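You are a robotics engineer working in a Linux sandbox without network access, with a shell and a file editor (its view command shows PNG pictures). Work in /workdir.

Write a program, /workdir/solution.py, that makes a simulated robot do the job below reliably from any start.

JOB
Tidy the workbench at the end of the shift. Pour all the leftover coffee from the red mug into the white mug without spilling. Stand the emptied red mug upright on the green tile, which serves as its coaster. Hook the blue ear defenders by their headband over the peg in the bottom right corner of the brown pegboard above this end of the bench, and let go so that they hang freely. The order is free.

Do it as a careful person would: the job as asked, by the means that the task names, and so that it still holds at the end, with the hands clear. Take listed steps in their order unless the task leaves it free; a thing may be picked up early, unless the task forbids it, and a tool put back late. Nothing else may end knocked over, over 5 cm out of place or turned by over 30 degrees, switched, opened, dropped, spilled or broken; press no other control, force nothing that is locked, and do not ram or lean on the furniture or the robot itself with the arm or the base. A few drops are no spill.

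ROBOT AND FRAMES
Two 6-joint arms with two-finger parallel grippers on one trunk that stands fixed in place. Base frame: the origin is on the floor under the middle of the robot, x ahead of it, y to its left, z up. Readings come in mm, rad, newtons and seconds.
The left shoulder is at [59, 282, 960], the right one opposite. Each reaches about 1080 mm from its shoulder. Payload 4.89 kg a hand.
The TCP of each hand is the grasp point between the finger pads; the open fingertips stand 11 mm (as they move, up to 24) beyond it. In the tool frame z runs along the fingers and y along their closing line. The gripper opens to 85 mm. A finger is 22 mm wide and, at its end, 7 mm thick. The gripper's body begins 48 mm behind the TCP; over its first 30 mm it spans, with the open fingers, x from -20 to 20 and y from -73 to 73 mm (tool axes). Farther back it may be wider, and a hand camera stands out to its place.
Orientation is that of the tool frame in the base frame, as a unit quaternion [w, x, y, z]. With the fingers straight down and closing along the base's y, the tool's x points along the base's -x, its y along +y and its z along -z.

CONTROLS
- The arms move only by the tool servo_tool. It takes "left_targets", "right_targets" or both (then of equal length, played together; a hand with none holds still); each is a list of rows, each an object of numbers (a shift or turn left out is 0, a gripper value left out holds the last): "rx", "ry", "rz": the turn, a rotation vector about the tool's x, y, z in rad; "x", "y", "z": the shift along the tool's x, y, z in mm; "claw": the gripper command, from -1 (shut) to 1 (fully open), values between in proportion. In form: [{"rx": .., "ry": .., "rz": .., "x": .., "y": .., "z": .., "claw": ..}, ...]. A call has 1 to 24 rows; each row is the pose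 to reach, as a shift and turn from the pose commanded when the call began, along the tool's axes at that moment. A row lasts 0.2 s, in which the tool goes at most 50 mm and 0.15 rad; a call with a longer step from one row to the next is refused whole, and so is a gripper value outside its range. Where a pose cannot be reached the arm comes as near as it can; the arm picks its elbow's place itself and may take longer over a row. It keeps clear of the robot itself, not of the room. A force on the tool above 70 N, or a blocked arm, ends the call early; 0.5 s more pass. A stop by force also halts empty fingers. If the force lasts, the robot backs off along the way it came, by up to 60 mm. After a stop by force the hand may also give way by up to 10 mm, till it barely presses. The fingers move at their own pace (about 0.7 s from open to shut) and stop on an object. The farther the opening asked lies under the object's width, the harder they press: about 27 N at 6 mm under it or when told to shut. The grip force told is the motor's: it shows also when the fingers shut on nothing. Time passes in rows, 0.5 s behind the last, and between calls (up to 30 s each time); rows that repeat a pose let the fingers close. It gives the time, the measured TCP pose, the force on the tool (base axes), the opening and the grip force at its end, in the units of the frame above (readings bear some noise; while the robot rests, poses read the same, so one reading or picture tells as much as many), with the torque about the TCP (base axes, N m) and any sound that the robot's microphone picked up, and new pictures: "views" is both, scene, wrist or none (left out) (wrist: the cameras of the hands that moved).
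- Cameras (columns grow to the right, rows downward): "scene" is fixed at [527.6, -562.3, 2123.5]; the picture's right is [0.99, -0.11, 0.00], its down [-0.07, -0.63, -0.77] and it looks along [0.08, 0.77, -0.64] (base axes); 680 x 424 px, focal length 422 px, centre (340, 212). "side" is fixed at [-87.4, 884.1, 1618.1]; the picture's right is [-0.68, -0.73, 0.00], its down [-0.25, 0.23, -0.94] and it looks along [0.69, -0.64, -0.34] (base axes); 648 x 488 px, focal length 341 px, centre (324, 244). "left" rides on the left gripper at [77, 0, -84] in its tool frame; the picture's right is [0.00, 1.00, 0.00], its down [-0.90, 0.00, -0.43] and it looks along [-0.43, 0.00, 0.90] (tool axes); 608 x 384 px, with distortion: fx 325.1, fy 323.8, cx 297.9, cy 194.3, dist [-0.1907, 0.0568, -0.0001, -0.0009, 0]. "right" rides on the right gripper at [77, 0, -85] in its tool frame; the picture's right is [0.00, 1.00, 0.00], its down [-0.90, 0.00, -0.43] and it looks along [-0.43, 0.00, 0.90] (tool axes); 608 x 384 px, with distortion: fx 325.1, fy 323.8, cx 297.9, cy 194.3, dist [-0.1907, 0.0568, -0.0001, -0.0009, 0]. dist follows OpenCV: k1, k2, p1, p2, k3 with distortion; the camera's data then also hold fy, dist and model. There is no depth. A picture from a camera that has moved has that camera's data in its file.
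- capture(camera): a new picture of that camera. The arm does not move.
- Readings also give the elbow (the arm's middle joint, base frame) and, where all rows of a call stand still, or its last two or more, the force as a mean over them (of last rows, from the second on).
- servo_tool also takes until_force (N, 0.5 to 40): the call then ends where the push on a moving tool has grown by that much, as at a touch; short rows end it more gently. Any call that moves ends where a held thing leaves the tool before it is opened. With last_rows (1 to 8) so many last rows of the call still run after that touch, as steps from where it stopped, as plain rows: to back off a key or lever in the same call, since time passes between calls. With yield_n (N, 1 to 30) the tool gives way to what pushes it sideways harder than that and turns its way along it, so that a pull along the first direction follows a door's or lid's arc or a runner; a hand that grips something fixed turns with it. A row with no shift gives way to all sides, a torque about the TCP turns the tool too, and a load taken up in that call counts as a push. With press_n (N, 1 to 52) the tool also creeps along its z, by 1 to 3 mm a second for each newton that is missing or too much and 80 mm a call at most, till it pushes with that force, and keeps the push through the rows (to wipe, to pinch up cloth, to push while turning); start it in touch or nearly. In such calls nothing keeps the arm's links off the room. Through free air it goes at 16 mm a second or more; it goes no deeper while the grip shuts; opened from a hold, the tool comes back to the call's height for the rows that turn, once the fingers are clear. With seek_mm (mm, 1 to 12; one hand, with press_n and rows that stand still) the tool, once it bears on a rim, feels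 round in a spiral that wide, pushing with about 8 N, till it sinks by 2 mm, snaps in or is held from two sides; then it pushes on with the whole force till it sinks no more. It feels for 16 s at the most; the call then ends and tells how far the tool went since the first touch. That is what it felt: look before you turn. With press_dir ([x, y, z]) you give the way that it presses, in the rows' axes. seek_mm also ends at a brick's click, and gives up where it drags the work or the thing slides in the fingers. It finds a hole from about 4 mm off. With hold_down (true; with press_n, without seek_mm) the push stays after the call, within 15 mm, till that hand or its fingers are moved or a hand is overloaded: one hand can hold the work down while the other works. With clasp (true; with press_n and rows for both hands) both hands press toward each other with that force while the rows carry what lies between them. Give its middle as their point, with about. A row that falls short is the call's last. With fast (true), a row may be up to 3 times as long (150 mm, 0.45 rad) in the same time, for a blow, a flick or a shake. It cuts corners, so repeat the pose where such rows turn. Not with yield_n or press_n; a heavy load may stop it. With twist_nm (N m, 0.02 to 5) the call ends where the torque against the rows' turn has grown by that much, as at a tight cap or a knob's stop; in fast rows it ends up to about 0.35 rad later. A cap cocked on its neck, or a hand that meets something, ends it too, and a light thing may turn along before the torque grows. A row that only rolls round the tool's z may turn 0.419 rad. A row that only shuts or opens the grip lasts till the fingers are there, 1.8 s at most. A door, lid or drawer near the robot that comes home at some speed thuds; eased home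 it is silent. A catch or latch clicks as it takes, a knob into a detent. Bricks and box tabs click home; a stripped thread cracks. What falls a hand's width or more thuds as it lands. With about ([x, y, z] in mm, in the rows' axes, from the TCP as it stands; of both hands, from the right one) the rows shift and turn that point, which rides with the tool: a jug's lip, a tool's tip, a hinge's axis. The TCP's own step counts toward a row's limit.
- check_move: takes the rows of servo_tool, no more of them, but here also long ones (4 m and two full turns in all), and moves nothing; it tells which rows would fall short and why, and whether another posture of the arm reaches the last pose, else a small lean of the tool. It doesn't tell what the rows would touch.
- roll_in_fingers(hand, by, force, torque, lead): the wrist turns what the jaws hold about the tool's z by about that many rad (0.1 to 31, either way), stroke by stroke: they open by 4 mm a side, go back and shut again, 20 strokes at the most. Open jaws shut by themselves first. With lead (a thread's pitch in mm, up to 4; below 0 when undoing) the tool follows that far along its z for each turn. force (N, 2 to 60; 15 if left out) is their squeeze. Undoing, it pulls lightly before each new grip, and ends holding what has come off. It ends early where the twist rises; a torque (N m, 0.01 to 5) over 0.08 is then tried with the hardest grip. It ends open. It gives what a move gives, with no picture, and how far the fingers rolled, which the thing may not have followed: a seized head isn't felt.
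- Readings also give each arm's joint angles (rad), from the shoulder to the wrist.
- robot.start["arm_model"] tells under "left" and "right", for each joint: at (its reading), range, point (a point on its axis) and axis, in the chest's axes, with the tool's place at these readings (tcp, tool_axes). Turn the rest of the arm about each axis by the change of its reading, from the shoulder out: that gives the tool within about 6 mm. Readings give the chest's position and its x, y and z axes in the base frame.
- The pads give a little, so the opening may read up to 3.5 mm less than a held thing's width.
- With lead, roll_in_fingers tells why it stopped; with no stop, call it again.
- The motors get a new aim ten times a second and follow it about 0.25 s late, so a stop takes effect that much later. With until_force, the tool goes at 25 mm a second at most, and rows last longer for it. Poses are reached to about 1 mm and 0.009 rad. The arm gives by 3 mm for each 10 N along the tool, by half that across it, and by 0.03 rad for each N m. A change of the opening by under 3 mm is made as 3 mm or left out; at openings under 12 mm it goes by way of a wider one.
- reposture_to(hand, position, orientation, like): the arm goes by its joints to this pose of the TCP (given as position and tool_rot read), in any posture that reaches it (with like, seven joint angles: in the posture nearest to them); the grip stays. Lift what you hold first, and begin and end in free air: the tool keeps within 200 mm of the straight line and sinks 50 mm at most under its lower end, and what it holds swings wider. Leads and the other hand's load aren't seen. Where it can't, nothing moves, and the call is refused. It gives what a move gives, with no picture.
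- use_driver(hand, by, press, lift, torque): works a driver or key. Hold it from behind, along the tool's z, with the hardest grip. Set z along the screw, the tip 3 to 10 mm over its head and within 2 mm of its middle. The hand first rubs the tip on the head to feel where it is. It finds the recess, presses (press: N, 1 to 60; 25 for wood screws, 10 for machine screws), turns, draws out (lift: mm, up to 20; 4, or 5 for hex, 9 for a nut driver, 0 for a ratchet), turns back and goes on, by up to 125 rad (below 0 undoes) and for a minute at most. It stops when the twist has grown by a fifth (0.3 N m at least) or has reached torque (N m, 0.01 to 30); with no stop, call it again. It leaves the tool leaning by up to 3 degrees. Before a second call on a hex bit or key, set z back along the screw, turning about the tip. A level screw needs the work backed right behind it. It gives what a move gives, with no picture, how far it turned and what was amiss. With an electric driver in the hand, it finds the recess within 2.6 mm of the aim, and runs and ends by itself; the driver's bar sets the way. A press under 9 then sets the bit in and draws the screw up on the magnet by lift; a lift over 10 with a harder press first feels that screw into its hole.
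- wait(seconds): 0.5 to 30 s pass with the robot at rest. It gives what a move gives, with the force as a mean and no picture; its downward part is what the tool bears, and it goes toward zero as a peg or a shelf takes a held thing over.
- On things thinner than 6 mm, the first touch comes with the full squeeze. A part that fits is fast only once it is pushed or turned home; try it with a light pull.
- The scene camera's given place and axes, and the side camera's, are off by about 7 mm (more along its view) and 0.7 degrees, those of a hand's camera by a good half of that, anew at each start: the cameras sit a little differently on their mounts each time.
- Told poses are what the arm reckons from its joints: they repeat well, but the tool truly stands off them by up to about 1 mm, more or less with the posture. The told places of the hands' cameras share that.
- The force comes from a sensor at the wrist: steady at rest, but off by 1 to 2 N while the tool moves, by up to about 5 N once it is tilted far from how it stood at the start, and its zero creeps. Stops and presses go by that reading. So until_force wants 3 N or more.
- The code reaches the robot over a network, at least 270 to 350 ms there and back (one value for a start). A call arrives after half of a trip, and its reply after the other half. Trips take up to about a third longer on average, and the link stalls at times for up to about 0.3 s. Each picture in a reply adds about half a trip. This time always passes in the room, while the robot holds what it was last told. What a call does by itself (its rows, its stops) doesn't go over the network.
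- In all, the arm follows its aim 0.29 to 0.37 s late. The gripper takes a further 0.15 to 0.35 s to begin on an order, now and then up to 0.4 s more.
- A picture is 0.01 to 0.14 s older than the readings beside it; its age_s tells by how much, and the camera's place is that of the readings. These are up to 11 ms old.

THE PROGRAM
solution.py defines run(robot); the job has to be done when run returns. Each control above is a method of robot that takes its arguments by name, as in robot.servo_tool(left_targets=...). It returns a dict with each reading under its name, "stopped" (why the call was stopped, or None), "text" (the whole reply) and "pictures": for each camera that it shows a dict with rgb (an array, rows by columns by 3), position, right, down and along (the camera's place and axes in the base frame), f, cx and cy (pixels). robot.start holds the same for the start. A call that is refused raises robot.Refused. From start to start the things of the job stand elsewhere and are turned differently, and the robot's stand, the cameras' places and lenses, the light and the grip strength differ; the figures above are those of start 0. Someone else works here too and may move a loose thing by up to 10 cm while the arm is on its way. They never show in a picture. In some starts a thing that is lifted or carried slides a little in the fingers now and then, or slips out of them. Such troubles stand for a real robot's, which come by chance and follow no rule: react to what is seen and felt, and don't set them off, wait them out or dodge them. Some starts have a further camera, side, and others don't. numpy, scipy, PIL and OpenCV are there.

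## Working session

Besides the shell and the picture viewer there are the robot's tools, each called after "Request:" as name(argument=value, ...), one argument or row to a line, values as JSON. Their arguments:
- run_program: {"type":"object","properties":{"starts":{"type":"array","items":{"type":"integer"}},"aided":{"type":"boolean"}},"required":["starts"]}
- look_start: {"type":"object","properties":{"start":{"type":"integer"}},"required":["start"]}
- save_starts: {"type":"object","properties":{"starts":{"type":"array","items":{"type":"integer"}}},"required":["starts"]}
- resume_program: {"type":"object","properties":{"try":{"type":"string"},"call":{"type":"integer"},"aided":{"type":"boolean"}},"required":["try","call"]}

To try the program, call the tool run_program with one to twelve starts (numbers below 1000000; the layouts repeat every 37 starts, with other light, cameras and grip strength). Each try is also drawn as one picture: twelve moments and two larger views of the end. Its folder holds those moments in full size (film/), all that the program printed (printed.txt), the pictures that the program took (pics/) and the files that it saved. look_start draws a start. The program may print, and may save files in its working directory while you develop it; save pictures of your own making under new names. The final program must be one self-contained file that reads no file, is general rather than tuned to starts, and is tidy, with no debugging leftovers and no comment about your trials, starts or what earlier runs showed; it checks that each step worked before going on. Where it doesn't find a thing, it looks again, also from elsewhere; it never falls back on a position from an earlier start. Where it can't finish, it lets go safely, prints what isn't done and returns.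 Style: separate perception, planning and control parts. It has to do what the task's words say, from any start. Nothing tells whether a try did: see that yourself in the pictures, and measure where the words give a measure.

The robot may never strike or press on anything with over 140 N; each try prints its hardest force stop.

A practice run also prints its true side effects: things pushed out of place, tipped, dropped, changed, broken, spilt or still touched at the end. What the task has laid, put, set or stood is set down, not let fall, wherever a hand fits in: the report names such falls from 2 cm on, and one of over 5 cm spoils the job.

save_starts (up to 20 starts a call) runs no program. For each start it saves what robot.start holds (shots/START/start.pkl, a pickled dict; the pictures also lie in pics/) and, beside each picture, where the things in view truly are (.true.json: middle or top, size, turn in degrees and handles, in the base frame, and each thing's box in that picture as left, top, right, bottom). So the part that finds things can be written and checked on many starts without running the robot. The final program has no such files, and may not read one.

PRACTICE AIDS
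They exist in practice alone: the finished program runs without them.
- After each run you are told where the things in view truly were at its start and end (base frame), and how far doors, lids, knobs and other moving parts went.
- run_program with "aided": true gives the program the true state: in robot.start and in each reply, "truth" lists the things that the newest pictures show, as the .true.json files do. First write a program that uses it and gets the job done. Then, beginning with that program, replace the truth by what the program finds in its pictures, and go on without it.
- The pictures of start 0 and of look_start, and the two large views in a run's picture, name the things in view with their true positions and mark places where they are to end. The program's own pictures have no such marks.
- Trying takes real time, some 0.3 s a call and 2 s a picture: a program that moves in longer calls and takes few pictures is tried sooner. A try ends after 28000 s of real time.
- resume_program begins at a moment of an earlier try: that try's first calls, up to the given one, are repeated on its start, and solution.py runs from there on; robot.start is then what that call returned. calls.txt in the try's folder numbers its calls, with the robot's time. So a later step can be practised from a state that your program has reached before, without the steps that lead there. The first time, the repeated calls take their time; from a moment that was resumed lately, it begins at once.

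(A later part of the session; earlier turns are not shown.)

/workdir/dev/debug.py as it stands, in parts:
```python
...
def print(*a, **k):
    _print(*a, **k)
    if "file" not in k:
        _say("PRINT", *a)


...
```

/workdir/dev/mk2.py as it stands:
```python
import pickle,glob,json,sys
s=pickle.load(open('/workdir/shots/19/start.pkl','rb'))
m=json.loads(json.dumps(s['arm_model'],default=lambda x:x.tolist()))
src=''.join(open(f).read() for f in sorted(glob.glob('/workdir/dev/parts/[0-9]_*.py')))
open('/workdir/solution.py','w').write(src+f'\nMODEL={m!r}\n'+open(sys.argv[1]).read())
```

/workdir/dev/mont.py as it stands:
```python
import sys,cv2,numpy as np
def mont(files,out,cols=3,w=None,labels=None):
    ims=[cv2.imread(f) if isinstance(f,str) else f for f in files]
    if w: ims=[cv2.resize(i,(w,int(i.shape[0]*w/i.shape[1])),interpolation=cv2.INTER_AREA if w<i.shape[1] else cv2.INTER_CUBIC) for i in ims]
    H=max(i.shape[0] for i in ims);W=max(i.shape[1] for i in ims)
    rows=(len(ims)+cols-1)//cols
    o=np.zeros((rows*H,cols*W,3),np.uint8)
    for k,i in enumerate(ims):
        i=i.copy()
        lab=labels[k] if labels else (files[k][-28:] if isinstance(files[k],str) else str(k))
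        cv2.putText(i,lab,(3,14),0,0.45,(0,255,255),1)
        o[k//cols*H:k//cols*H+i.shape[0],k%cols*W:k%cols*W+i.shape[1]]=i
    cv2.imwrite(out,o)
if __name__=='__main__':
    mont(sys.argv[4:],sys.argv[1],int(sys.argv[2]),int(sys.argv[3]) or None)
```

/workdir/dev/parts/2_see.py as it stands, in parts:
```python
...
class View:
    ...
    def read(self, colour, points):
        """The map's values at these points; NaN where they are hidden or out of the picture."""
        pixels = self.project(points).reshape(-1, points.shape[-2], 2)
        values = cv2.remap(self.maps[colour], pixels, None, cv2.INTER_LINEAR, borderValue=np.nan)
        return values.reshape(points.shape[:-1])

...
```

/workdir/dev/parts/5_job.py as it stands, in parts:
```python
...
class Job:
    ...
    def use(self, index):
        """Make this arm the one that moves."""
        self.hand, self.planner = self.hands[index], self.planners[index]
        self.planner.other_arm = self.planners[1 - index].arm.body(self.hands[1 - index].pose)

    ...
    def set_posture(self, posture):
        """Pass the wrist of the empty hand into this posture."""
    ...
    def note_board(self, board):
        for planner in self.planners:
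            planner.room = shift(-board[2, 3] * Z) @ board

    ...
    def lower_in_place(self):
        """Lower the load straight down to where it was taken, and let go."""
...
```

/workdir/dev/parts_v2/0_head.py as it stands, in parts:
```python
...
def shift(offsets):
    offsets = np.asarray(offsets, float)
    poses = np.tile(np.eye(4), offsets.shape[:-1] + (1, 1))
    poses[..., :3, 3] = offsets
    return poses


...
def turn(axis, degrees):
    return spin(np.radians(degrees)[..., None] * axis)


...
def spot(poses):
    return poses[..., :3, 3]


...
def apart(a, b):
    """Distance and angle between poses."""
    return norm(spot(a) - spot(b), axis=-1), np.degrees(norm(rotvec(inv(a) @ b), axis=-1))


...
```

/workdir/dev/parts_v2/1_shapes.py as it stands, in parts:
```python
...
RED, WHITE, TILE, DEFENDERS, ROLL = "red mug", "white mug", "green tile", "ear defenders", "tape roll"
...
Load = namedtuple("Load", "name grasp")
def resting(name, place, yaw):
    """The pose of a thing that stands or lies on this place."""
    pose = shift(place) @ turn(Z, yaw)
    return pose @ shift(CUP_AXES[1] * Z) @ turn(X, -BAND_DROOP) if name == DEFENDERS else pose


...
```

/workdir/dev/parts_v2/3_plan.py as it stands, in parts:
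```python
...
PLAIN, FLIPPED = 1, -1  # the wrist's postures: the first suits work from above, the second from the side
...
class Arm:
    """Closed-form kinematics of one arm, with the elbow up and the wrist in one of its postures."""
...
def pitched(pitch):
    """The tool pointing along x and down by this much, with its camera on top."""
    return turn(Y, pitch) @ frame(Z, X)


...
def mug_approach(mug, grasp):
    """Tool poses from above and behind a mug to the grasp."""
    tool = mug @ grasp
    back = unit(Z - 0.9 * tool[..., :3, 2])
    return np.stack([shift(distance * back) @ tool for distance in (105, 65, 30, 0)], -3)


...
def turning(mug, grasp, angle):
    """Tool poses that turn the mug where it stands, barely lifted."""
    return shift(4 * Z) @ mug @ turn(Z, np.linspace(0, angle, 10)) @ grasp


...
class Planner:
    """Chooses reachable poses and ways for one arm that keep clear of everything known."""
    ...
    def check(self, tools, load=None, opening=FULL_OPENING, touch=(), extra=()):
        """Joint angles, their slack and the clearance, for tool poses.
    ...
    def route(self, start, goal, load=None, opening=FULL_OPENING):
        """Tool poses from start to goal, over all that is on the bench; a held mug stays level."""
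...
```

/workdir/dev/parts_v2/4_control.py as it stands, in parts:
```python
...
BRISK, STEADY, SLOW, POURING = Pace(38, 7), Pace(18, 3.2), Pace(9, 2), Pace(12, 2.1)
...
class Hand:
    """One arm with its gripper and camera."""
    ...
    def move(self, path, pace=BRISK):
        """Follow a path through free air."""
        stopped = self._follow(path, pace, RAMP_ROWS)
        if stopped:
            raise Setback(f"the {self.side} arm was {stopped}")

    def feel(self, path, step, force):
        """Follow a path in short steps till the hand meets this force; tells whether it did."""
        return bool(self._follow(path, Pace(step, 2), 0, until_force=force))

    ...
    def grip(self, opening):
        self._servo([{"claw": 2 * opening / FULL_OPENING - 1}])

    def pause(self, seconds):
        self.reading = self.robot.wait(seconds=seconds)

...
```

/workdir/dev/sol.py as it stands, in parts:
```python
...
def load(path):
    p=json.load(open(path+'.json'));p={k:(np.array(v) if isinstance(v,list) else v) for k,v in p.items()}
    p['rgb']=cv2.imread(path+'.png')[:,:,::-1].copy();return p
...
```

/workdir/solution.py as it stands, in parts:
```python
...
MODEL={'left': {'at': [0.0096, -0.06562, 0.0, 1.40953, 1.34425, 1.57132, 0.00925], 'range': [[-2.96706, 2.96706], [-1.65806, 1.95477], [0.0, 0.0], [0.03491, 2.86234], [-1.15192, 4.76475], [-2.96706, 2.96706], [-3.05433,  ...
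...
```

View /tmp/m.png

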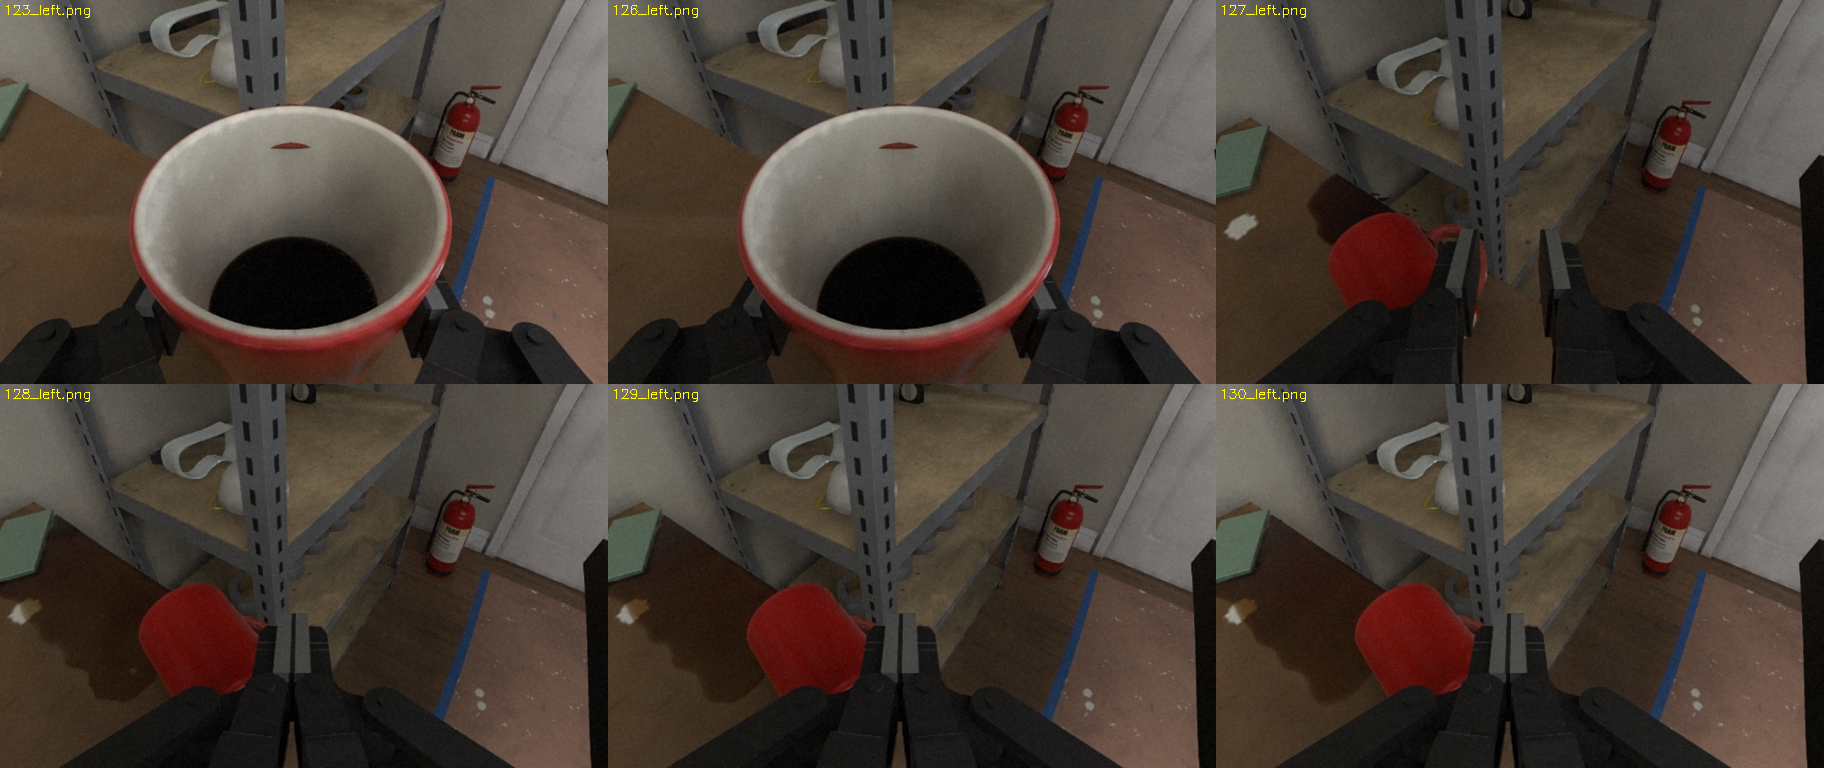

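```bash
cd /workdir/dev; cat > exp6.py <<'E'
np.set_printoptions(precision=1,suppress=True,linewidth=200)
def resume(robot,side):
    r=robot.wait(seconds=0.5);r["pictures"]=robot.capture(camera=side)["pictures"];robot.start.update(r)
    robot.start["arm_model"]=MODEL;robot.start["chest position"]=[0,0,960]
    return Hand(robot,side)
def tell(robot,h,what):
    r=robot.capture(camera=h.side);t=[t for t in r.get("truth",[]) if t["name"]=="mug"]
    print(what,spot(h.pose),h.opening,h.reading[h.side+"_contact_force"],[(x["centre"],x["yaw"],x["tilt"]) for x in t[:1]])
def run(robot):
    h=resume(robot,"left");mug=resting(RED,[449.2,67,860],-57)
    grasp=shift(HEIGHT*Z)@pitched(PITCH)@shift(-SHORT*Z)
    way=mug_approach(mug,grasp)
    h.move(way[0],STEADY);print(h.feel(way[1:],5,5),apart(h.pose,way[-1]));tell(robot,h,"at")
    h.grip(0);tell(robot,h,"shut")
    for step in (30,88):
        try:h.move(shift(step*Z)@h.pose,SLOW)
        except Setback as s:print(s)
        tell(robot,h,"up")
    h.pause(2);tell(robot,h,"end")
E
cp exp6.py /tmp/x.py; echo "HEIGHT,PITCH,SHORT=50,8,-3" >> /tmp/x.py; python mk2.py /tmp/x.py
```

```text
(no output)
```

Request:
resume_program(
  try="037_start92",
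  call=88,
  aided=true,
)

```text
start 92: the program ran to its end; ended at 217 s after 13 calls; force stops 0; side effects: mug red tipped; spilled 78 ml or g; something was spilt; picture: runs/039_start92/film.png
truly, at the start (base frame, mm): mug middle [433.0, 58.0, 907.0], turned -150.0 degrees; mug middle [706.0, 304.0, 907.0], turned 73.0 degrees; subway tile middle [914.0, 69.0, 864.0], turned 146.0 degrees; ear defenders middle [414.0, 288.0, 901.0], turned 46.0 degrees; bottom right south pegboard hook top [995.0, 332.0, 1602.0], turned -90.0 degrees; dust mask middle [691.0, -463.0, 1228.0], turned -94.0 degrees; safety goggles middle [884.0, -497.0, 1233.0], turned -84.0 degrees; dust mask middle [737.0, -239.0, 862.0], turned -80.0 degrees
truly, at the end (base frame, mm): mug middle [536.0, 51.0, 891.0], turned -101.0 degrees; mug middle [706.0, 304.0, 907.0], turned 73.0 degrees; subway tile middle [914.0, 69.0, 864.0], turned 146.0 degrees; ear defenders middle [982.0, 334.0, 1518.0], turned -92.0 degrees; bottom right south pegboard hook top [995.0, 332.0, 1602.0], turned -90.0 degrees; dust mask middle [691.0, -463.0, 1228.0], turned -94.0 degrees; dust mask middle [737.0, -239.0, 862.0], turned -80.0 degrees
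truly, parts that move: edge iron switch slides from 0 (shut) to 12 (open) mm: 0 at the start, 0 to 0 on the way, 0 at the end
False (np.float64(1.2707753865498912), np.float64(0.2464494516489563))
at [452.   64.3 910. ] 85.1 [-1.2, -2.6, 0.0] [([459.0, 53.0, 907.0], -55.0, 0)]
shut [451.6  64.2 909.9] 76.3 [-2.2, -2.5, 1.0] [([459.0, 53.0, 908.0], -55.0, 0)]
up [451.6  64.3 939.5] 76.3 [-1.9, -2.6, -4.2] [([459.0, 53.0, 937.0], -55.0, 0)]
the left arm was stopped in row 11 (left hand): the held thing left the tool; the commanded pose is now the measured one
up [ 451.6   64.2 1014.1] 12.1 [-1.9, -3.0, -0.5] [([536.0, 51.0, 891.0], -101.0, 89)]
end [ 451.5   64.3 1014.1] 0.0 [-1.7, -2.8, -0.7] [([536.0, 51.0, 891.0], -101.0, 89)]
```

```bash
cd /workdir/dev; grep "#6[0-9]\]" ../runs/037_start92/trace.txt | cut -c1-140; cat > exp7.py <<'E'
np.set_printoptions(precision=1,suppress=True,linewidth=200)
def tell(robot,h,what):
    r=robot.capture(camera=h.side);t=[t for t in r.get("truth",[]) if t["name"]=="mug"]
    print(what,spot(h.pose),h.opening,h.reading[h.side+"_contact_force"],[(x["centre"],x["yaw"],x["tilt"]) for x in t[:1]])
def run(robot):
    r=robot.wait(seconds=0.5);r["pictures"]={s:robot.capture(camera=s)["pictures"][s] for s in("left","right")};robot.start.update(r)
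    robot.start["arm_model"]=MODEL;robot.start["chest position"]=[0,0,960]
    job=Job(robot);job.use(0);h=job.hand;job.note_board(shift([1027,252,1296]))
    mug=resting(RED,[449.0,67.2,860],-150);job.things[RED]=mug;job.things[WHITE]=resting(WHITE,[700,286,860],73)
    job.set_posture(FLIPPED)
    grasp=turn(Z,OFF)@shift(HEIGHT*Z)@pitched(PITCH)@shift(-SHORT*Z)
    tool=mug@grasp;way=np.stack([shift(70*Z)@tool@shift(-75*Z),tool@shift(-60*Z),tool@shift(-30*Z),tool])
    print(job.planner.check(way,touch=[RED])[1:])
    h.move(job.planner.route(h.pose,way[0]));h.move(way[1],STEADY);tell(robot,h,"before")
    print(h.feel(way[1:],4,4),apart(h.pose,way[-1]));tell(robot,h,"at")
    h.grip(0);tell(robot,h,"shut")
    for step in (30,88):
        try:h.move(shift(step*Z)@h.pose,SLOW)
        except Setback as s:print(s)
        tell(robot,h,"up")
    h.pause(2);tell(robot,h,"end");robot.capture(camera="scene")
E
cp exp7.py /tmp/x.py; echo "OFF,HEIGHT,PITCH,SHORT=95,53,8,-2" >> /tmp/x.py; python mk2.py /tmp/x.py
```

```text
[130s #62] find white mug [701.1 287.6 860. ] yaw 72 0.97  0.2s
[130s #63] go left look_down [ 456.2   23.7 1114.6] at [ 456.2   23.7 1114.6] z [-0.06, 0.33, -0.94] plan 0.2s
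[136s #65] find red mug [449.   67.2 860. ] yaw -150 1.00  0.2s
[140s #66]    {} [455.8, 23.6, 1114.1] F [0.1, 0.4, 0.1] w 85.1 None []
[140s #67] go left pick_to_turn [ 449.    67.2 1028. ] at [ 0.  0. 63.] z [0.0, 0.0, -1.0] plan 0.2s
[145s #69] find red mug [448.8  67.  860. ] yaw -150 0.99  0.2s
```

Request:
resume_program(
  try="037_start92",
  call=66,
  aided=true,
)

```text
start 92: the program ran to its end; ended at 181 s after 21 calls; force stops 0; side effects: mug red is still touched; picture: runs/040_start92/film.png
truly, at the start (base frame, mm): mug middle [433.0, 58.0, 907.0], turned -150.0 degrees; mug middle [706.0, 304.0, 907.0], turned 73.0 degrees; subway tile middle [914.0, 69.0, 864.0], turned 146.0 degrees; ear defenders middle [414.0, 288.0, 901.0], turned 46.0 degrees; bottom right south pegboard hook top [995.0, 332.0, 1602.0], turned -90.0 degrees; dust mask middle [691.0, -463.0, 1228.0], turned -94.0 degrees; safety goggles middle [884.0, -497.0, 1233.0], turned -84.0 degrees; dust mask middle [737.0, -239.0, 862.0], turned -80.0 degrees
truly, at the end (base frame, mm): mug middle [434.0, 58.0, 1025.0], turned -150.0 degrees; mug middle [706.0, 304.0, 907.0], turned 73.0 degrees; subway tile middle [914.0, 69.0, 864.0], turned 146.0 degrees; ear defenders middle [982.0, 334.0, 1518.0], turned -92.0 degrees; bottom right south pegboard hook top [995.0, 332.0, 1602.0], turned -90.0 degrees; dust mask middle [691.0, -463.0, 1228.0], turned -94.0 degrees; dust mask middle [737.0, -239.0, 862.0], turned -80.0 degrees
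truly, parts that move: edge iron switch slides from 0 (shut) to 12 (open) mm: 0 at the start, 0 to 0 on the way, 0 at the end
(array([0.2, 0.2, 0.3, 0.4]), array([63. , -1.1, -5.3, -9.4]))
before [416.  114.2 921. ] 85.1 [-1.4, -2.8, -0.3] [([433.0, 58.0, 907.0], -150.0, 0)]
False (np.float64(0.7857751189660583), np.float64(0.2068872799439604))
at [450.1  66.2 913.2] 85.1 [-1.7, -3.0, -0.5] [([433.0, 58.0, 907.0], -150.0, 0)]
shut [449.9  66.2 913.3] 77.9 [-1.4, -3.2, -0.9] [([434.0, 58.0, 908.0], -150.0, 0)]
up [450.3  66.2 943. ] 77.9 [-1.7, -3.3, -4.3] [([434.0, 58.0, 937.0], -150.0, 0)]
up [ 450.2   66.3 1030.8] 77.9 [-2.2, -3.0, -4.6] [([434.0, 58.0, 1025.0], -150.0, 0)]
end [ 450.3   66.3 1030.8] 77.9 [-2.1, -3.0, -4.1] [([434.0, 58.0, 1025.0], -150.0, 0)]
```

```bash
cd /workdir/dev; python - <<'E'
s=open('exp7.py').read()
s=s.replace("    job.set_posture(FLIPPED)\n","""    job.load=Load(RED,inv(mug)@h.pose)
    path=turning(mug,job.load.grasp,93);h.move(path,STEADY);h.move(path[::-1],STEADY);job.lower_in_place()
    job.set_posture(FLIPPED)
""")
open('exp8.py','w').write(s)
E
cp exp8.py /tmp/x.py; echo "OFF,HEIGHT,PITCH,SHORT=95,53,8,-2" >> /tmp/x.py; python mk2.py /tmp/x.py
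```

```text
(no output)
```

Request:
resume_program(
  try="037_start92",
  call=74,
  aided=true,
)

```text
start 92: the program ran to its end; ended at 224 s after 28 calls; force stops 0; side effects: mug red is still touched; picture: runs/041_start92/film.png
truly, at the start (base frame, mm): mug middle [433.0, 58.0, 907.0], turned -150.0 degrees; mug middle [706.0, 304.0, 907.0], turned 73.0 degrees; subway tile middle [914.0, 69.0, 864.0], turned 146.0 degrees; ear defenders middle [414.0, 288.0, 901.0], turned 46.0 degrees; bottom right south pegboard hook top [995.0, 332.0, 1602.0], turned -90.0 degrees; dust mask middle [691.0, -463.0, 1228.0], turned -94.0 degrees; safety goggles middle [884.0, -497.0, 1233.0], turned -84.0 degrees; dust mask middle [737.0, -239.0, 862.0], turned -80.0 degrees
truly, at the end (base frame, mm): mug middle [434.0, 58.0, 1026.0], turned -151.0 degrees; mug middle [706.0, 304.0, 907.0], turned 73.0 degrees; subway tile middle [914.0, 69.0, 864.0], turned 146.0 degrees; ear defenders middle [982.0, 334.0, 1518.0], turned -92.0 degrees; bottom right south pegboard hook top [995.0, 332.0, 1602.0], turned -90.0 degrees; dust mask middle [691.0, -463.0, 1228.0], turned -94.0 degrees; dust mask middle [737.0, -239.0, 862.0], turned -80.0 degrees
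(array([0.2, 0.2, 0.3, 0.4]), array([63. , -1.1, -5.3, -9.4]))
before [415.9 113.7 921. ] 85.1 [-1.6, -2.7, 0.1] [([435.0, 58.0, 907.0], -150.0, 0)]
False (np.float64(0.5808603813028417), np.float64(0.47529396421534664))
at [449.9  65.9 912.3] 85.1 [-1.7, -3.0, -0.3] [([435.0, 58.0, 907.0], -150.0, 0)]
shut [450.   66.  912.3] 77.6 [-2.1, -2.6, -0.5] [([434.0, 58.0, 908.0], -151.0, 0)]
up [449.9  66.  942.8] 77.6 [-1.7, -2.6, -4.2] [([434.0, 58.0, 938.0], -151.0, 0)]
up [ 450.    66.5 1030.5] 77.6 [-1.9, -3.1, -4.5] [([434.0, 58.0, 1026.0], -151.0, 0)]
end [ 450.1   66.5 1030.8] 77.6 [-1.4, -3.2, -4.4] [([434.0, 58.0, 1026.0], -151.0, 0)]
```

```bash
cd /workdir/dev; python - <<'E'
s=open('exp8.py').read()
s=s.replace("path=turning(mug,job.load.grasp,93);h.move(path,STEADY);h.move(path[::-1],STEADY);job.lower_in_place()",
"h.move(turning(mug,job.load.grasp,140),STEADY);h.move(turning(mug@turn(Z,140),job.load.grasp,-45),STEADY);mug=job.things[RED]=mug@turn(Z,95);job.lower_in_place()")
open('/tmp/x.py','w').write(s+"OFF,HEIGHT,PITCH,SHORT=0,53,8,-2\n")
E
python mk2.py /tmp/x.py
```

```text
(no output)
```

Request:
resume_program(
  try="037_start92",
  call=74,
  aided=true,
)

```text
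start 92: the program ran to its end; ended at 220 s after 27 calls; force stops 0; side effects: mug red is still touched; picture: runs/042_start92/film.png
truly, at the start (base frame, mm): mug middle [433.0, 58.0, 907.0], turned -150.0 degrees; mug middle [706.0, 304.0, 907.0], turned 73.0 degrees; subway tile middle [914.0, 69.0, 864.0], turned 146.0 degrees; ear defenders middle [414.0, 288.0, 901.0], turned 46.0 degrees; bottom right south pegboard hook top [995.0, 332.0, 1602.0], turned -90.0 degrees; dust mask middle [691.0, -463.0, 1228.0], turned -94.0 degrees; safety goggles middle [884.0, -497.0, 1233.0], turned -84.0 degrees; dust mask middle [737.0, -239.0, 862.0], turned -80.0 degrees
truly, at the end (base frame, mm): mug middle [460.0, 52.0, 1025.0], turned -55.0 degrees; mug middle [706.0, 304.0, 907.0], turned 73.0 degrees; subway tile middle [914.0, 69.0, 864.0], turned 146.0 degrees; ear defenders middle [982.0, 334.0, 1518.0], turned -92.0 degrees; bottom right south pegboard hook top [995.0, 332.0, 1602.0], turned -90.0 degrees; dust mask middle [691.0, -463.0, 1228.0], turned -94.0 degrees; dust mask middle [737.0, -239.0, 862.0], turned -80.0 degrees
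(array([0.2, 0.2, 0.3, 0.4]), array([63. , -1.1, -5.3, -9.4]))
before [415.8 113.7 921.5] 85.1 [-1.9, -2.7, -0.3] [([460.0, 52.0, 907.0], -55.0, 0)]
False (np.float64(0.6411863511056941), np.float64(0.23728143932883733))
at [449.5  65.6 912.8] 85.1 [-1.9, -2.9, -0.5] [([460.0, 52.0, 907.0], -55.0, 0)]
shut [449.6  65.8 912.7] 76.3 [-2.4, -2.9, -0.5] [([459.0, 52.0, 908.0], -55.0, 0)]
up [450.2  65.8 942.9] 76.3 [-1.5, -3.1, -4.3] [([460.0, 52.0, 938.0], -55.0, 0)]
up [ 450.1   66.  1030.2] 76.3 [-1.6, -2.8, -4.0] [([460.0, 52.0, 1025.0], -55.0, 0)]
end [ 450.1   66.  1030.2] 76.3 [-1.3, -2.7, -3.9] [([460.0, 52.0, 1025.0], -55.0, 0)]
```

```bash
cd /workdir/dev; export OMP_NUM_THREADS=1; cat > t6.py <<'E'
from sol import *
s=pickle.load(open('/workdir/shots/18/start.pkl','rb'))
mug=resting(RED,[449.2,67,860],-55)
for side in('left','right'):
  for post in (1,-1):
    A=Arm(side,s);A.posture=post;P=Planner(A,{RED:mug},None);P.room=shift([1027,252,0])
    for off in (85,95,-95,-85):
      for pitch in (8,14,20):
        tool=mug@turn(Z,off)@shift(53*Z)@pitched(pitch)@shift(2*Z)
        way=np.stack([shift(70*Z)@tool@shift(-75*Z),tool@shift(-60*Z),tool,shift(118*Z)@tool])
        j,sl,g=P.check(way,touch=[RED])
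        if sl.min()>0: print(side,post,off,pitch,sl.round(2).tolist(),g)
E
python t6.py
```

```text
left 1 85 20 [0.06, 0.06, 0.09, 0.09] [-4.4  5.2  9.1 14.3]
left 1 95 20 [0.1, 0.09, 0.06, 0.06] [-13.4  -8.    9.1  16.3]
left 1 -95 8 [0.54, 0.53, 0.5, 0.5] [ 71.   -1.1  -9.4 108.6]
left 1 -95 14 [0.54, 0.54, 0.51, 0.51] [ 87.8  14.2  -0.3 117.7]
left 1 -95 20 [0.55, 0.55, 0.52, 0.52] [104.7  29.6   9.1 127.1]
left 1 -85 8 [0.47, 0.46, 0.42, 0.42] [ 71.   -1.1  -9.4 108.6]
left 1 -85 14 [0.48, 0.47, 0.43, 0.43] [ 87.8  14.2  -0.3 117.7]
left 1 -85 20 [0.49, 0.48, 0.44, 0.44] [104.7  29.6   9.1 127.1]
left -1 85 20 [0.06, 0.06, 0.09, 0.09] [-33.8 -26.  -24.  -36.7]
left -1 -95 8 [0.0, 0.0, 0.02, 0.02] [-16.5 -88.5 -96.7  21.3]
left -1 -95 14 [0.07, 0.08, 0.1, 0.1] [ 19.3 -54.3 -68.3  49.7]
left -1 -95 20 [0.15, 0.15, 0.18, 0.18] [ 55.9 -19.1 -38.8  79.2]
left -1 -85 8 [0.03, 0.03, 0.05, 0.05] [-16.2 -88.2 -96.3  21.7]
left -1 -85 14 [0.12, 0.12, 0.16, 0.16] [ 20.2 -53.3 -67.   51. ]
left -1 -85 20 [0.21, 0.22, 0.26, 0.26] [ 57.7 -17.2 -36.2  81.8]
right -1 85 8 [0.56, 0.57, 0.62, 0.62] [26.4  0.5 -9.4 84.7]
right -1 85 14 [0.56, 0.58, 0.62, 0.62] [31.9 15.7 -0.3 85.3]
right -1 85 20 [0.57, 0.58, 0.63, 0.63] [40.6 30.7  9.1 85.5]
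right -1 95 8 [0.52, 0.54, 0.6, 0.6] [ 69.4   7.3  -9.4 105.6]
right -1 95 14 [0.53, 0.55, 0.61, 0.61] [ 72.5  20.6  -0.3 105.6]
right -1 95 20 [0.54, 0.56, 0.61, 0.61] [ 77.8  34.5   9.1 105.5]
```

```bash
cd /workdir/dev; ls; ls parts; wc -l parts/*; cat build.sh; cat mk2.py
```

```text
aim.py
apex.py
ba.py
build.sh
cal.py
chk.py
chk2.py
col.py
debug.py
e1.py
e2.py
e3.py
e4.py
e5.py
e6.py
e7.py
ed.py
ed2.py
ed_.py
ev.py
exp1.py
exp2.py
exp3.py
exp4.py
exp5.py
exp5b.py
exp6.py
exp7.py
exp8.py
fh.py
fh2.py
fix0.npy
geo.py
hb.py
last.py
lib0.py
mk2.py
mkexp.py
mkpour.py
mont.py
moved.py
parts
parts_v1
parts_v2
pg.py
plantest.py
pours.py
raw.py
regress.py
replay.py
roll.py
rollpos.pkl
sh2.py
show.py
slides.py
sol.py
st8.py
t1.py
t2.py
t3.py
t4.py
t5.py
t6.py
tab.py
top.py
wb.py
wh.py
wh2.py
x1.py
yaw.py
0_head.py
1_shapes.py
2_see.py
3_plan.py
4_control.py
5_job.py
  117 parts/0_head.py
  102 parts/1_shapes.py
  490 parts/2_see.py
  442 parts/3_plan.py
  126 parts/4_control.py
  463 parts/5_job.py
 1740 total
#!/bin/bash
cd /workdir/dev
cat parts/[0-9]_*.py > ../solution.py
[ "$1" = debug ] && cat debug.py >> ../solution.py
python3 -m pyflakes ../solution.py 2>/dev/null; python3 -m py_compile ../solution.py; wc -l ../solution.py
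import pickle,glob,json,sys
s=pickle.load(open('/workdir/shots/19/start.pkl','rb'))
m=json.loads(json.dumps(s['arm_model'],default=lambda x:x.tolist()))
src=''.join(open(f).read() for f in sorted(glob.glob('/workdir/dev/parts/[0-9]_*.py')))
open('/workdir/solution.py','w').write(src+f'\nMODEL={m!r}\n'+open(sys.argv[1]).read())
```

```bash
cd /workdir/dev; cat parts/0_head.py parts/1_shapes.py
```

```text
"""Tidy the workbench: hang up the ear defenders, pour the coffee, stand the red mug on its tile.

The parts, in order: geometry, shapes of the robot and the things, perception, planning, control
and the job itself. Lengths are in mm and angles in degrees, except joint angles and rotation
vectors (rad). A pose is a 4 x 4 matrix, in the base frame unless said otherwise.
"""
from collections import namedtuple
from copy import copy
from itertools import combinations, product

import cv2
import numpy as np
from numpy.linalg import inv, norm
from scipy.spatial.transform import Rotation, Slerp


class Setback(Exception):
    """A step did not work out; it may be tried again."""


class NoWay(Setback):
    """No move could be planned, so none was made."""


# ======================================================================================
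# Geometry
# ======================================================================================

X, Y, Z = np.eye(3)


def unit(vectors):
    return vectors / (norm(vectors, axis=-1, keepdims=True) + 1e-12)


def dot(a, b):
    return (a * b).sum(-1)


def outward(degrees):
    """Level unit vectors with these headings."""
    angle = np.radians(degrees)
    return np.stack([np.cos(angle), np.sin(angle), np.zeros_like(angle)], -1)


def heading(vectors):
    return np.degrees(np.arctan2(vectors[..., 1], vectors[..., 0]))


def wrapped(degrees):
    return (degrees + 180) % 360 - 180


def shift(offsets):
    offsets = np.asarray(offsets, float)
    poses = np.tile(np.eye(4), offsets.shape[:-1] + (1, 1))
    poses[..., :3, 3] = offsets
    return poses


def spin(rotvecs):
    poses = shift(np.zeros_like(rotvecs))
    matrices = Rotation.from_rotvec(rotvecs.reshape(-1, 3)).as_matrix()
    poses[..., :3, :3] = matrices.reshape(rotvecs.shape[:-1] + (3, 3))
    return poses


def turn(axis, degrees):
    return spin(np.radians(degrees)[..., None] * axis)


def frame(x_axis, z_axis, origin=(0, 0, 0)):
    """The pose with this z axis whose x axis lies nearest to the given one."""
    z_axis = unit(np.asarray(z_axis, float))
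    y_axis = unit(np.cross(z_axis, x_axis))
    poses = shift(np.zeros_like(y_axis) + origin)
    poses[..., :3, 0], poses[..., :3, 1], poses[..., :3, 2] = np.cross(y_axis, z_axis), y_axis, z_axis
    return poses


def placed(poses, points):
    """Points given in the frames of the poses, in the frame that the poses are given in."""
    return np.atleast_2d(points) @ poses[..., :3, :3].swapaxes(-1, -2) + poses[..., None, :3, 3]


def spot(poses):
    return poses[..., :3, 3]


def rotvec(poses):
    return Rotation.from_matrix(poses[..., :3, :3]).as_rotvec()


def unwound(poses):
    """Rotation vectors for poses that turn bit by bit away from no turn, also past half a turn."""
    quaternions = Rotation.from_matrix(poses[:, :3, :3]).as_quat()
    before = np.vstack([[0, 0, 0, 1], quaternions[:-1]])
    quaternions *= np.cumprod(np.copysign(1, dot(quaternions, before)))[:, None]
    return 2 * unit(quaternions[:, :3]) * np.arccos(np.clip(quaternions[:, 3:], -1, 1))


def apart(a, b):
    """Distance and angle between poses."""
    return norm(spot(a) - spot(b), axis=-1), np.degrees(norm(rotvec(inv(a) @ b), axis=-1))


def between(a, b, shares):
    """Poses on the straight way from a to b."""
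    poses = a @ spin(shares[:, None] * rotvec(inv(a) @ b))
    poses[:, :3, 3] = spot(a) + shares[:, None] * (spot(b) - spot(a))
    return poses


def corners(low, high):
    return np.array(list(product(*zip(low, high))), float)


# ======================================================================================
# Shapes of the robot, the workplace and the things
# ======================================================================================

RED, WHITE, TILE, DEFENDERS, ROLL = "red mug", "white mug", "green tile", "ear defenders", "tape roll"

# A mug's frame: origin in the middle of its foot, x toward the handle, z up.
MUG_RADIUS, MUG_HEIGHT = 39.0, 95.0
ROLL_RADIUS, ROLL_HEIGHT = 64.0, 45.0
# The tile's frame: origin in the middle of its underside, x along its length.
TILE_SIZE = np.array([150.0, 75.0, 8.0])
# The ear defenders' frame: origin between the cups, x from cup to cup, y toward the headband.
CUP_AXES = np.array([49.0, 41.0])       # half length and half width of a cup
CUP_MIDDLE = 35.5                       # from the origin to the middle of a cup
BAND_APEX, BAND_RADIUS = 137.0, 51.0    # of the headband's inner face
BAND_DROOP = 9.5                        # slope toward the headband where they lie flat
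# The peg's frame: origin on the board at the height of the prongs, x into the wall, z up.
PLATE_SIZE = np.array([35.0, 28.0])     # the peg's back plate
PRONG_DROP = 5.0                        # from the plate's middle down to the top of the prongs
PRONG_REACH, PRONG_TIP = 51.0, 20.0     # how far the prongs stand out and their tips stand up

# The room's frame: origin on the floor under the pegboard's bottom right corner, x into the wall.
BENCH_TOP = 860.0
BENCH_AREA = np.array([[-700.0, -265.0], [0.0, 430.0]])     # the end of the bench that is tidied
FURNITURE = np.array([                                      # low and high corners
    [[0, -3000, 0], [300, 3000, 3000]],                     # wall and pegboard
    [[-694, -255, 0], [0, 3000, BENCH_TOP]],                # bench
    [[-49, -105, 0], [0, 3000, 1100]],                      # cable trunking
    [[-79, 210, 0], [0, 290, 1065]],                        # socket
    [[-99, 172, 1395], [0, 3000, 1432]],                    # ledge on the pegboard
    [[-74, 215, 1432], [0, 3000, 3000]],                    # tools on the pegboard
    [[-424, -3000, 0], [0, -370, 1205]],                    # rack
    [[-424, -3000, 0], [0, -620, 3000]],                    # what stands on and hangs over it
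    [[-380, 440, 0], [-130, 660, 1010]],                    # the next work place
    [[-640, 720, 0], [0, 3000, 1700]],                      # machines
], float)
PEG_SPACE = np.array([[[-60, 40, 1580], [0, 120, 1640]]], float)
BENCH_CLUTTER = np.array([[[-694, -255, 0], [0, 3000, BENCH_TOP + MUG_HEIGHT - 10]]], float)
TRUNK = np.array([[[-200, -560, 0], [145, 560, 810]], [[-150, -90, 0], [70, 90, 1900]]], float)

# The hand camera's frame in the tool frame: x to the picture's right, y down, z along the view.
CAMERA_MOUNT = frame(Y, [-0.43, 0, 0.9028], [76.7, 0, -84.7])
FULL_OPENING = 85.0


def balls(radius, centres):
    centres = np.reshape(centres, (-1, 3))
    return np.c_[centres, np.full(len(centres), radius)]


def placed_balls(poses, shape):
    centres = placed(poses, shape[:, :3])
    return np.concatenate([centres, np.zeros_like(centres[..., :1]) + shape[:, 3:]], -1)


def hand_balls(opening):
    """Balls (x, y, z, radius) that cover the gripper and its camera, in the tool frame."""
    half = opening / 2
    finger = np.vstack([balls(11, [[0, half + 4, 8], [0, half + 6, -10]]),
                        balls(17, [0, half + 14, -28]), balls(22, [0, half / 2 + 31, -52])])
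    return np.vstack([finger, finger * [1, -1, 1, 1], balls(43, [[0, 0, -92], [0, 0, -135]]),
                      balls(32, [85, 0, -96]), balls(24, [55, 0, -112]), balls(14, [[-45, 0, -82], [-45, 0, -106]])])


MUG_BALLS = np.vstack([
    balls(39, [40 * Z, 56 * Z]),
    balls(11, 30 * outward(np.arange(0, 360, 30)) + 85 * Z),
    balls(11, 28 * outward(np.arange(0, 360, 45)) + 11 * Z),
    balls(10, [[50, 0, 77], [63, 0, 71], [69, 0, 57], [67, 0, 42], [59, 0, 29], [48, 0, 21]])])
BAND_ARC = outward(np.linspace(-10, 190, 9)) * (BAND_RADIUS + 3) + (BAND_APEX - BAND_RADIUS) * Y
DEFENDER_BALLS = np.vstack([
    balls(41, [[x, y, 0] for x in (-22, 22) for y in (-10, 10)]),
    balls(20, [[x, y, z] for x in (-42, 42) for y, z in ((-27, 0), (27, 0), (0, -20), (0, 20))]),
    balls(18, BAND_ARC)])
ROLL_BALLS = balls(22, (ROLL_RADIUS - 15) * outward(np.arange(0, 360, 24)) + (ROLL_HEIGHT - 15) * Z)
SOLIDS = {RED: MUG_BALLS, WHITE: MUG_BALLS, DEFENDERS: DEFENDER_BALLS, ROLL: ROLL_BALLS}

# A thing in the hand; grasp is the tool's pose in the thing's frame.
Load = namedtuple("Load", "name grasp")


def resting(name, place, yaw):
    """The pose of a thing that stands or lies on this place."""
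    pose = shift(place) @ turn(Z, yaw)
    return pose @ shift(CUP_AXES[1] * Z) @ turn(X, -BAND_DROOP) if name == DEFENDERS else pose


def on_bench(places, inset):
    """Which places, given in the room's frame, lie so far inside the end of the bench that is tidied."""
    return ((places[:, :2] > BENCH_AREA[0] + inset) & (places[:, :2] < BENCH_AREA[1] - inset)).all(1)


def coaster(tile):
    """The middle of the tile's top."""
    return spot(tile) + TILE_SIZE[2] * Z


def hanging(peg):
    """The pose of the ear defenders that hang on the peg, their cups lying against the board."""
    return peg @ shift([-CUP_AXES[1], 0, -BAND_APEX]) @ turn(Y, 6) @ frame(-Y, -X)
```

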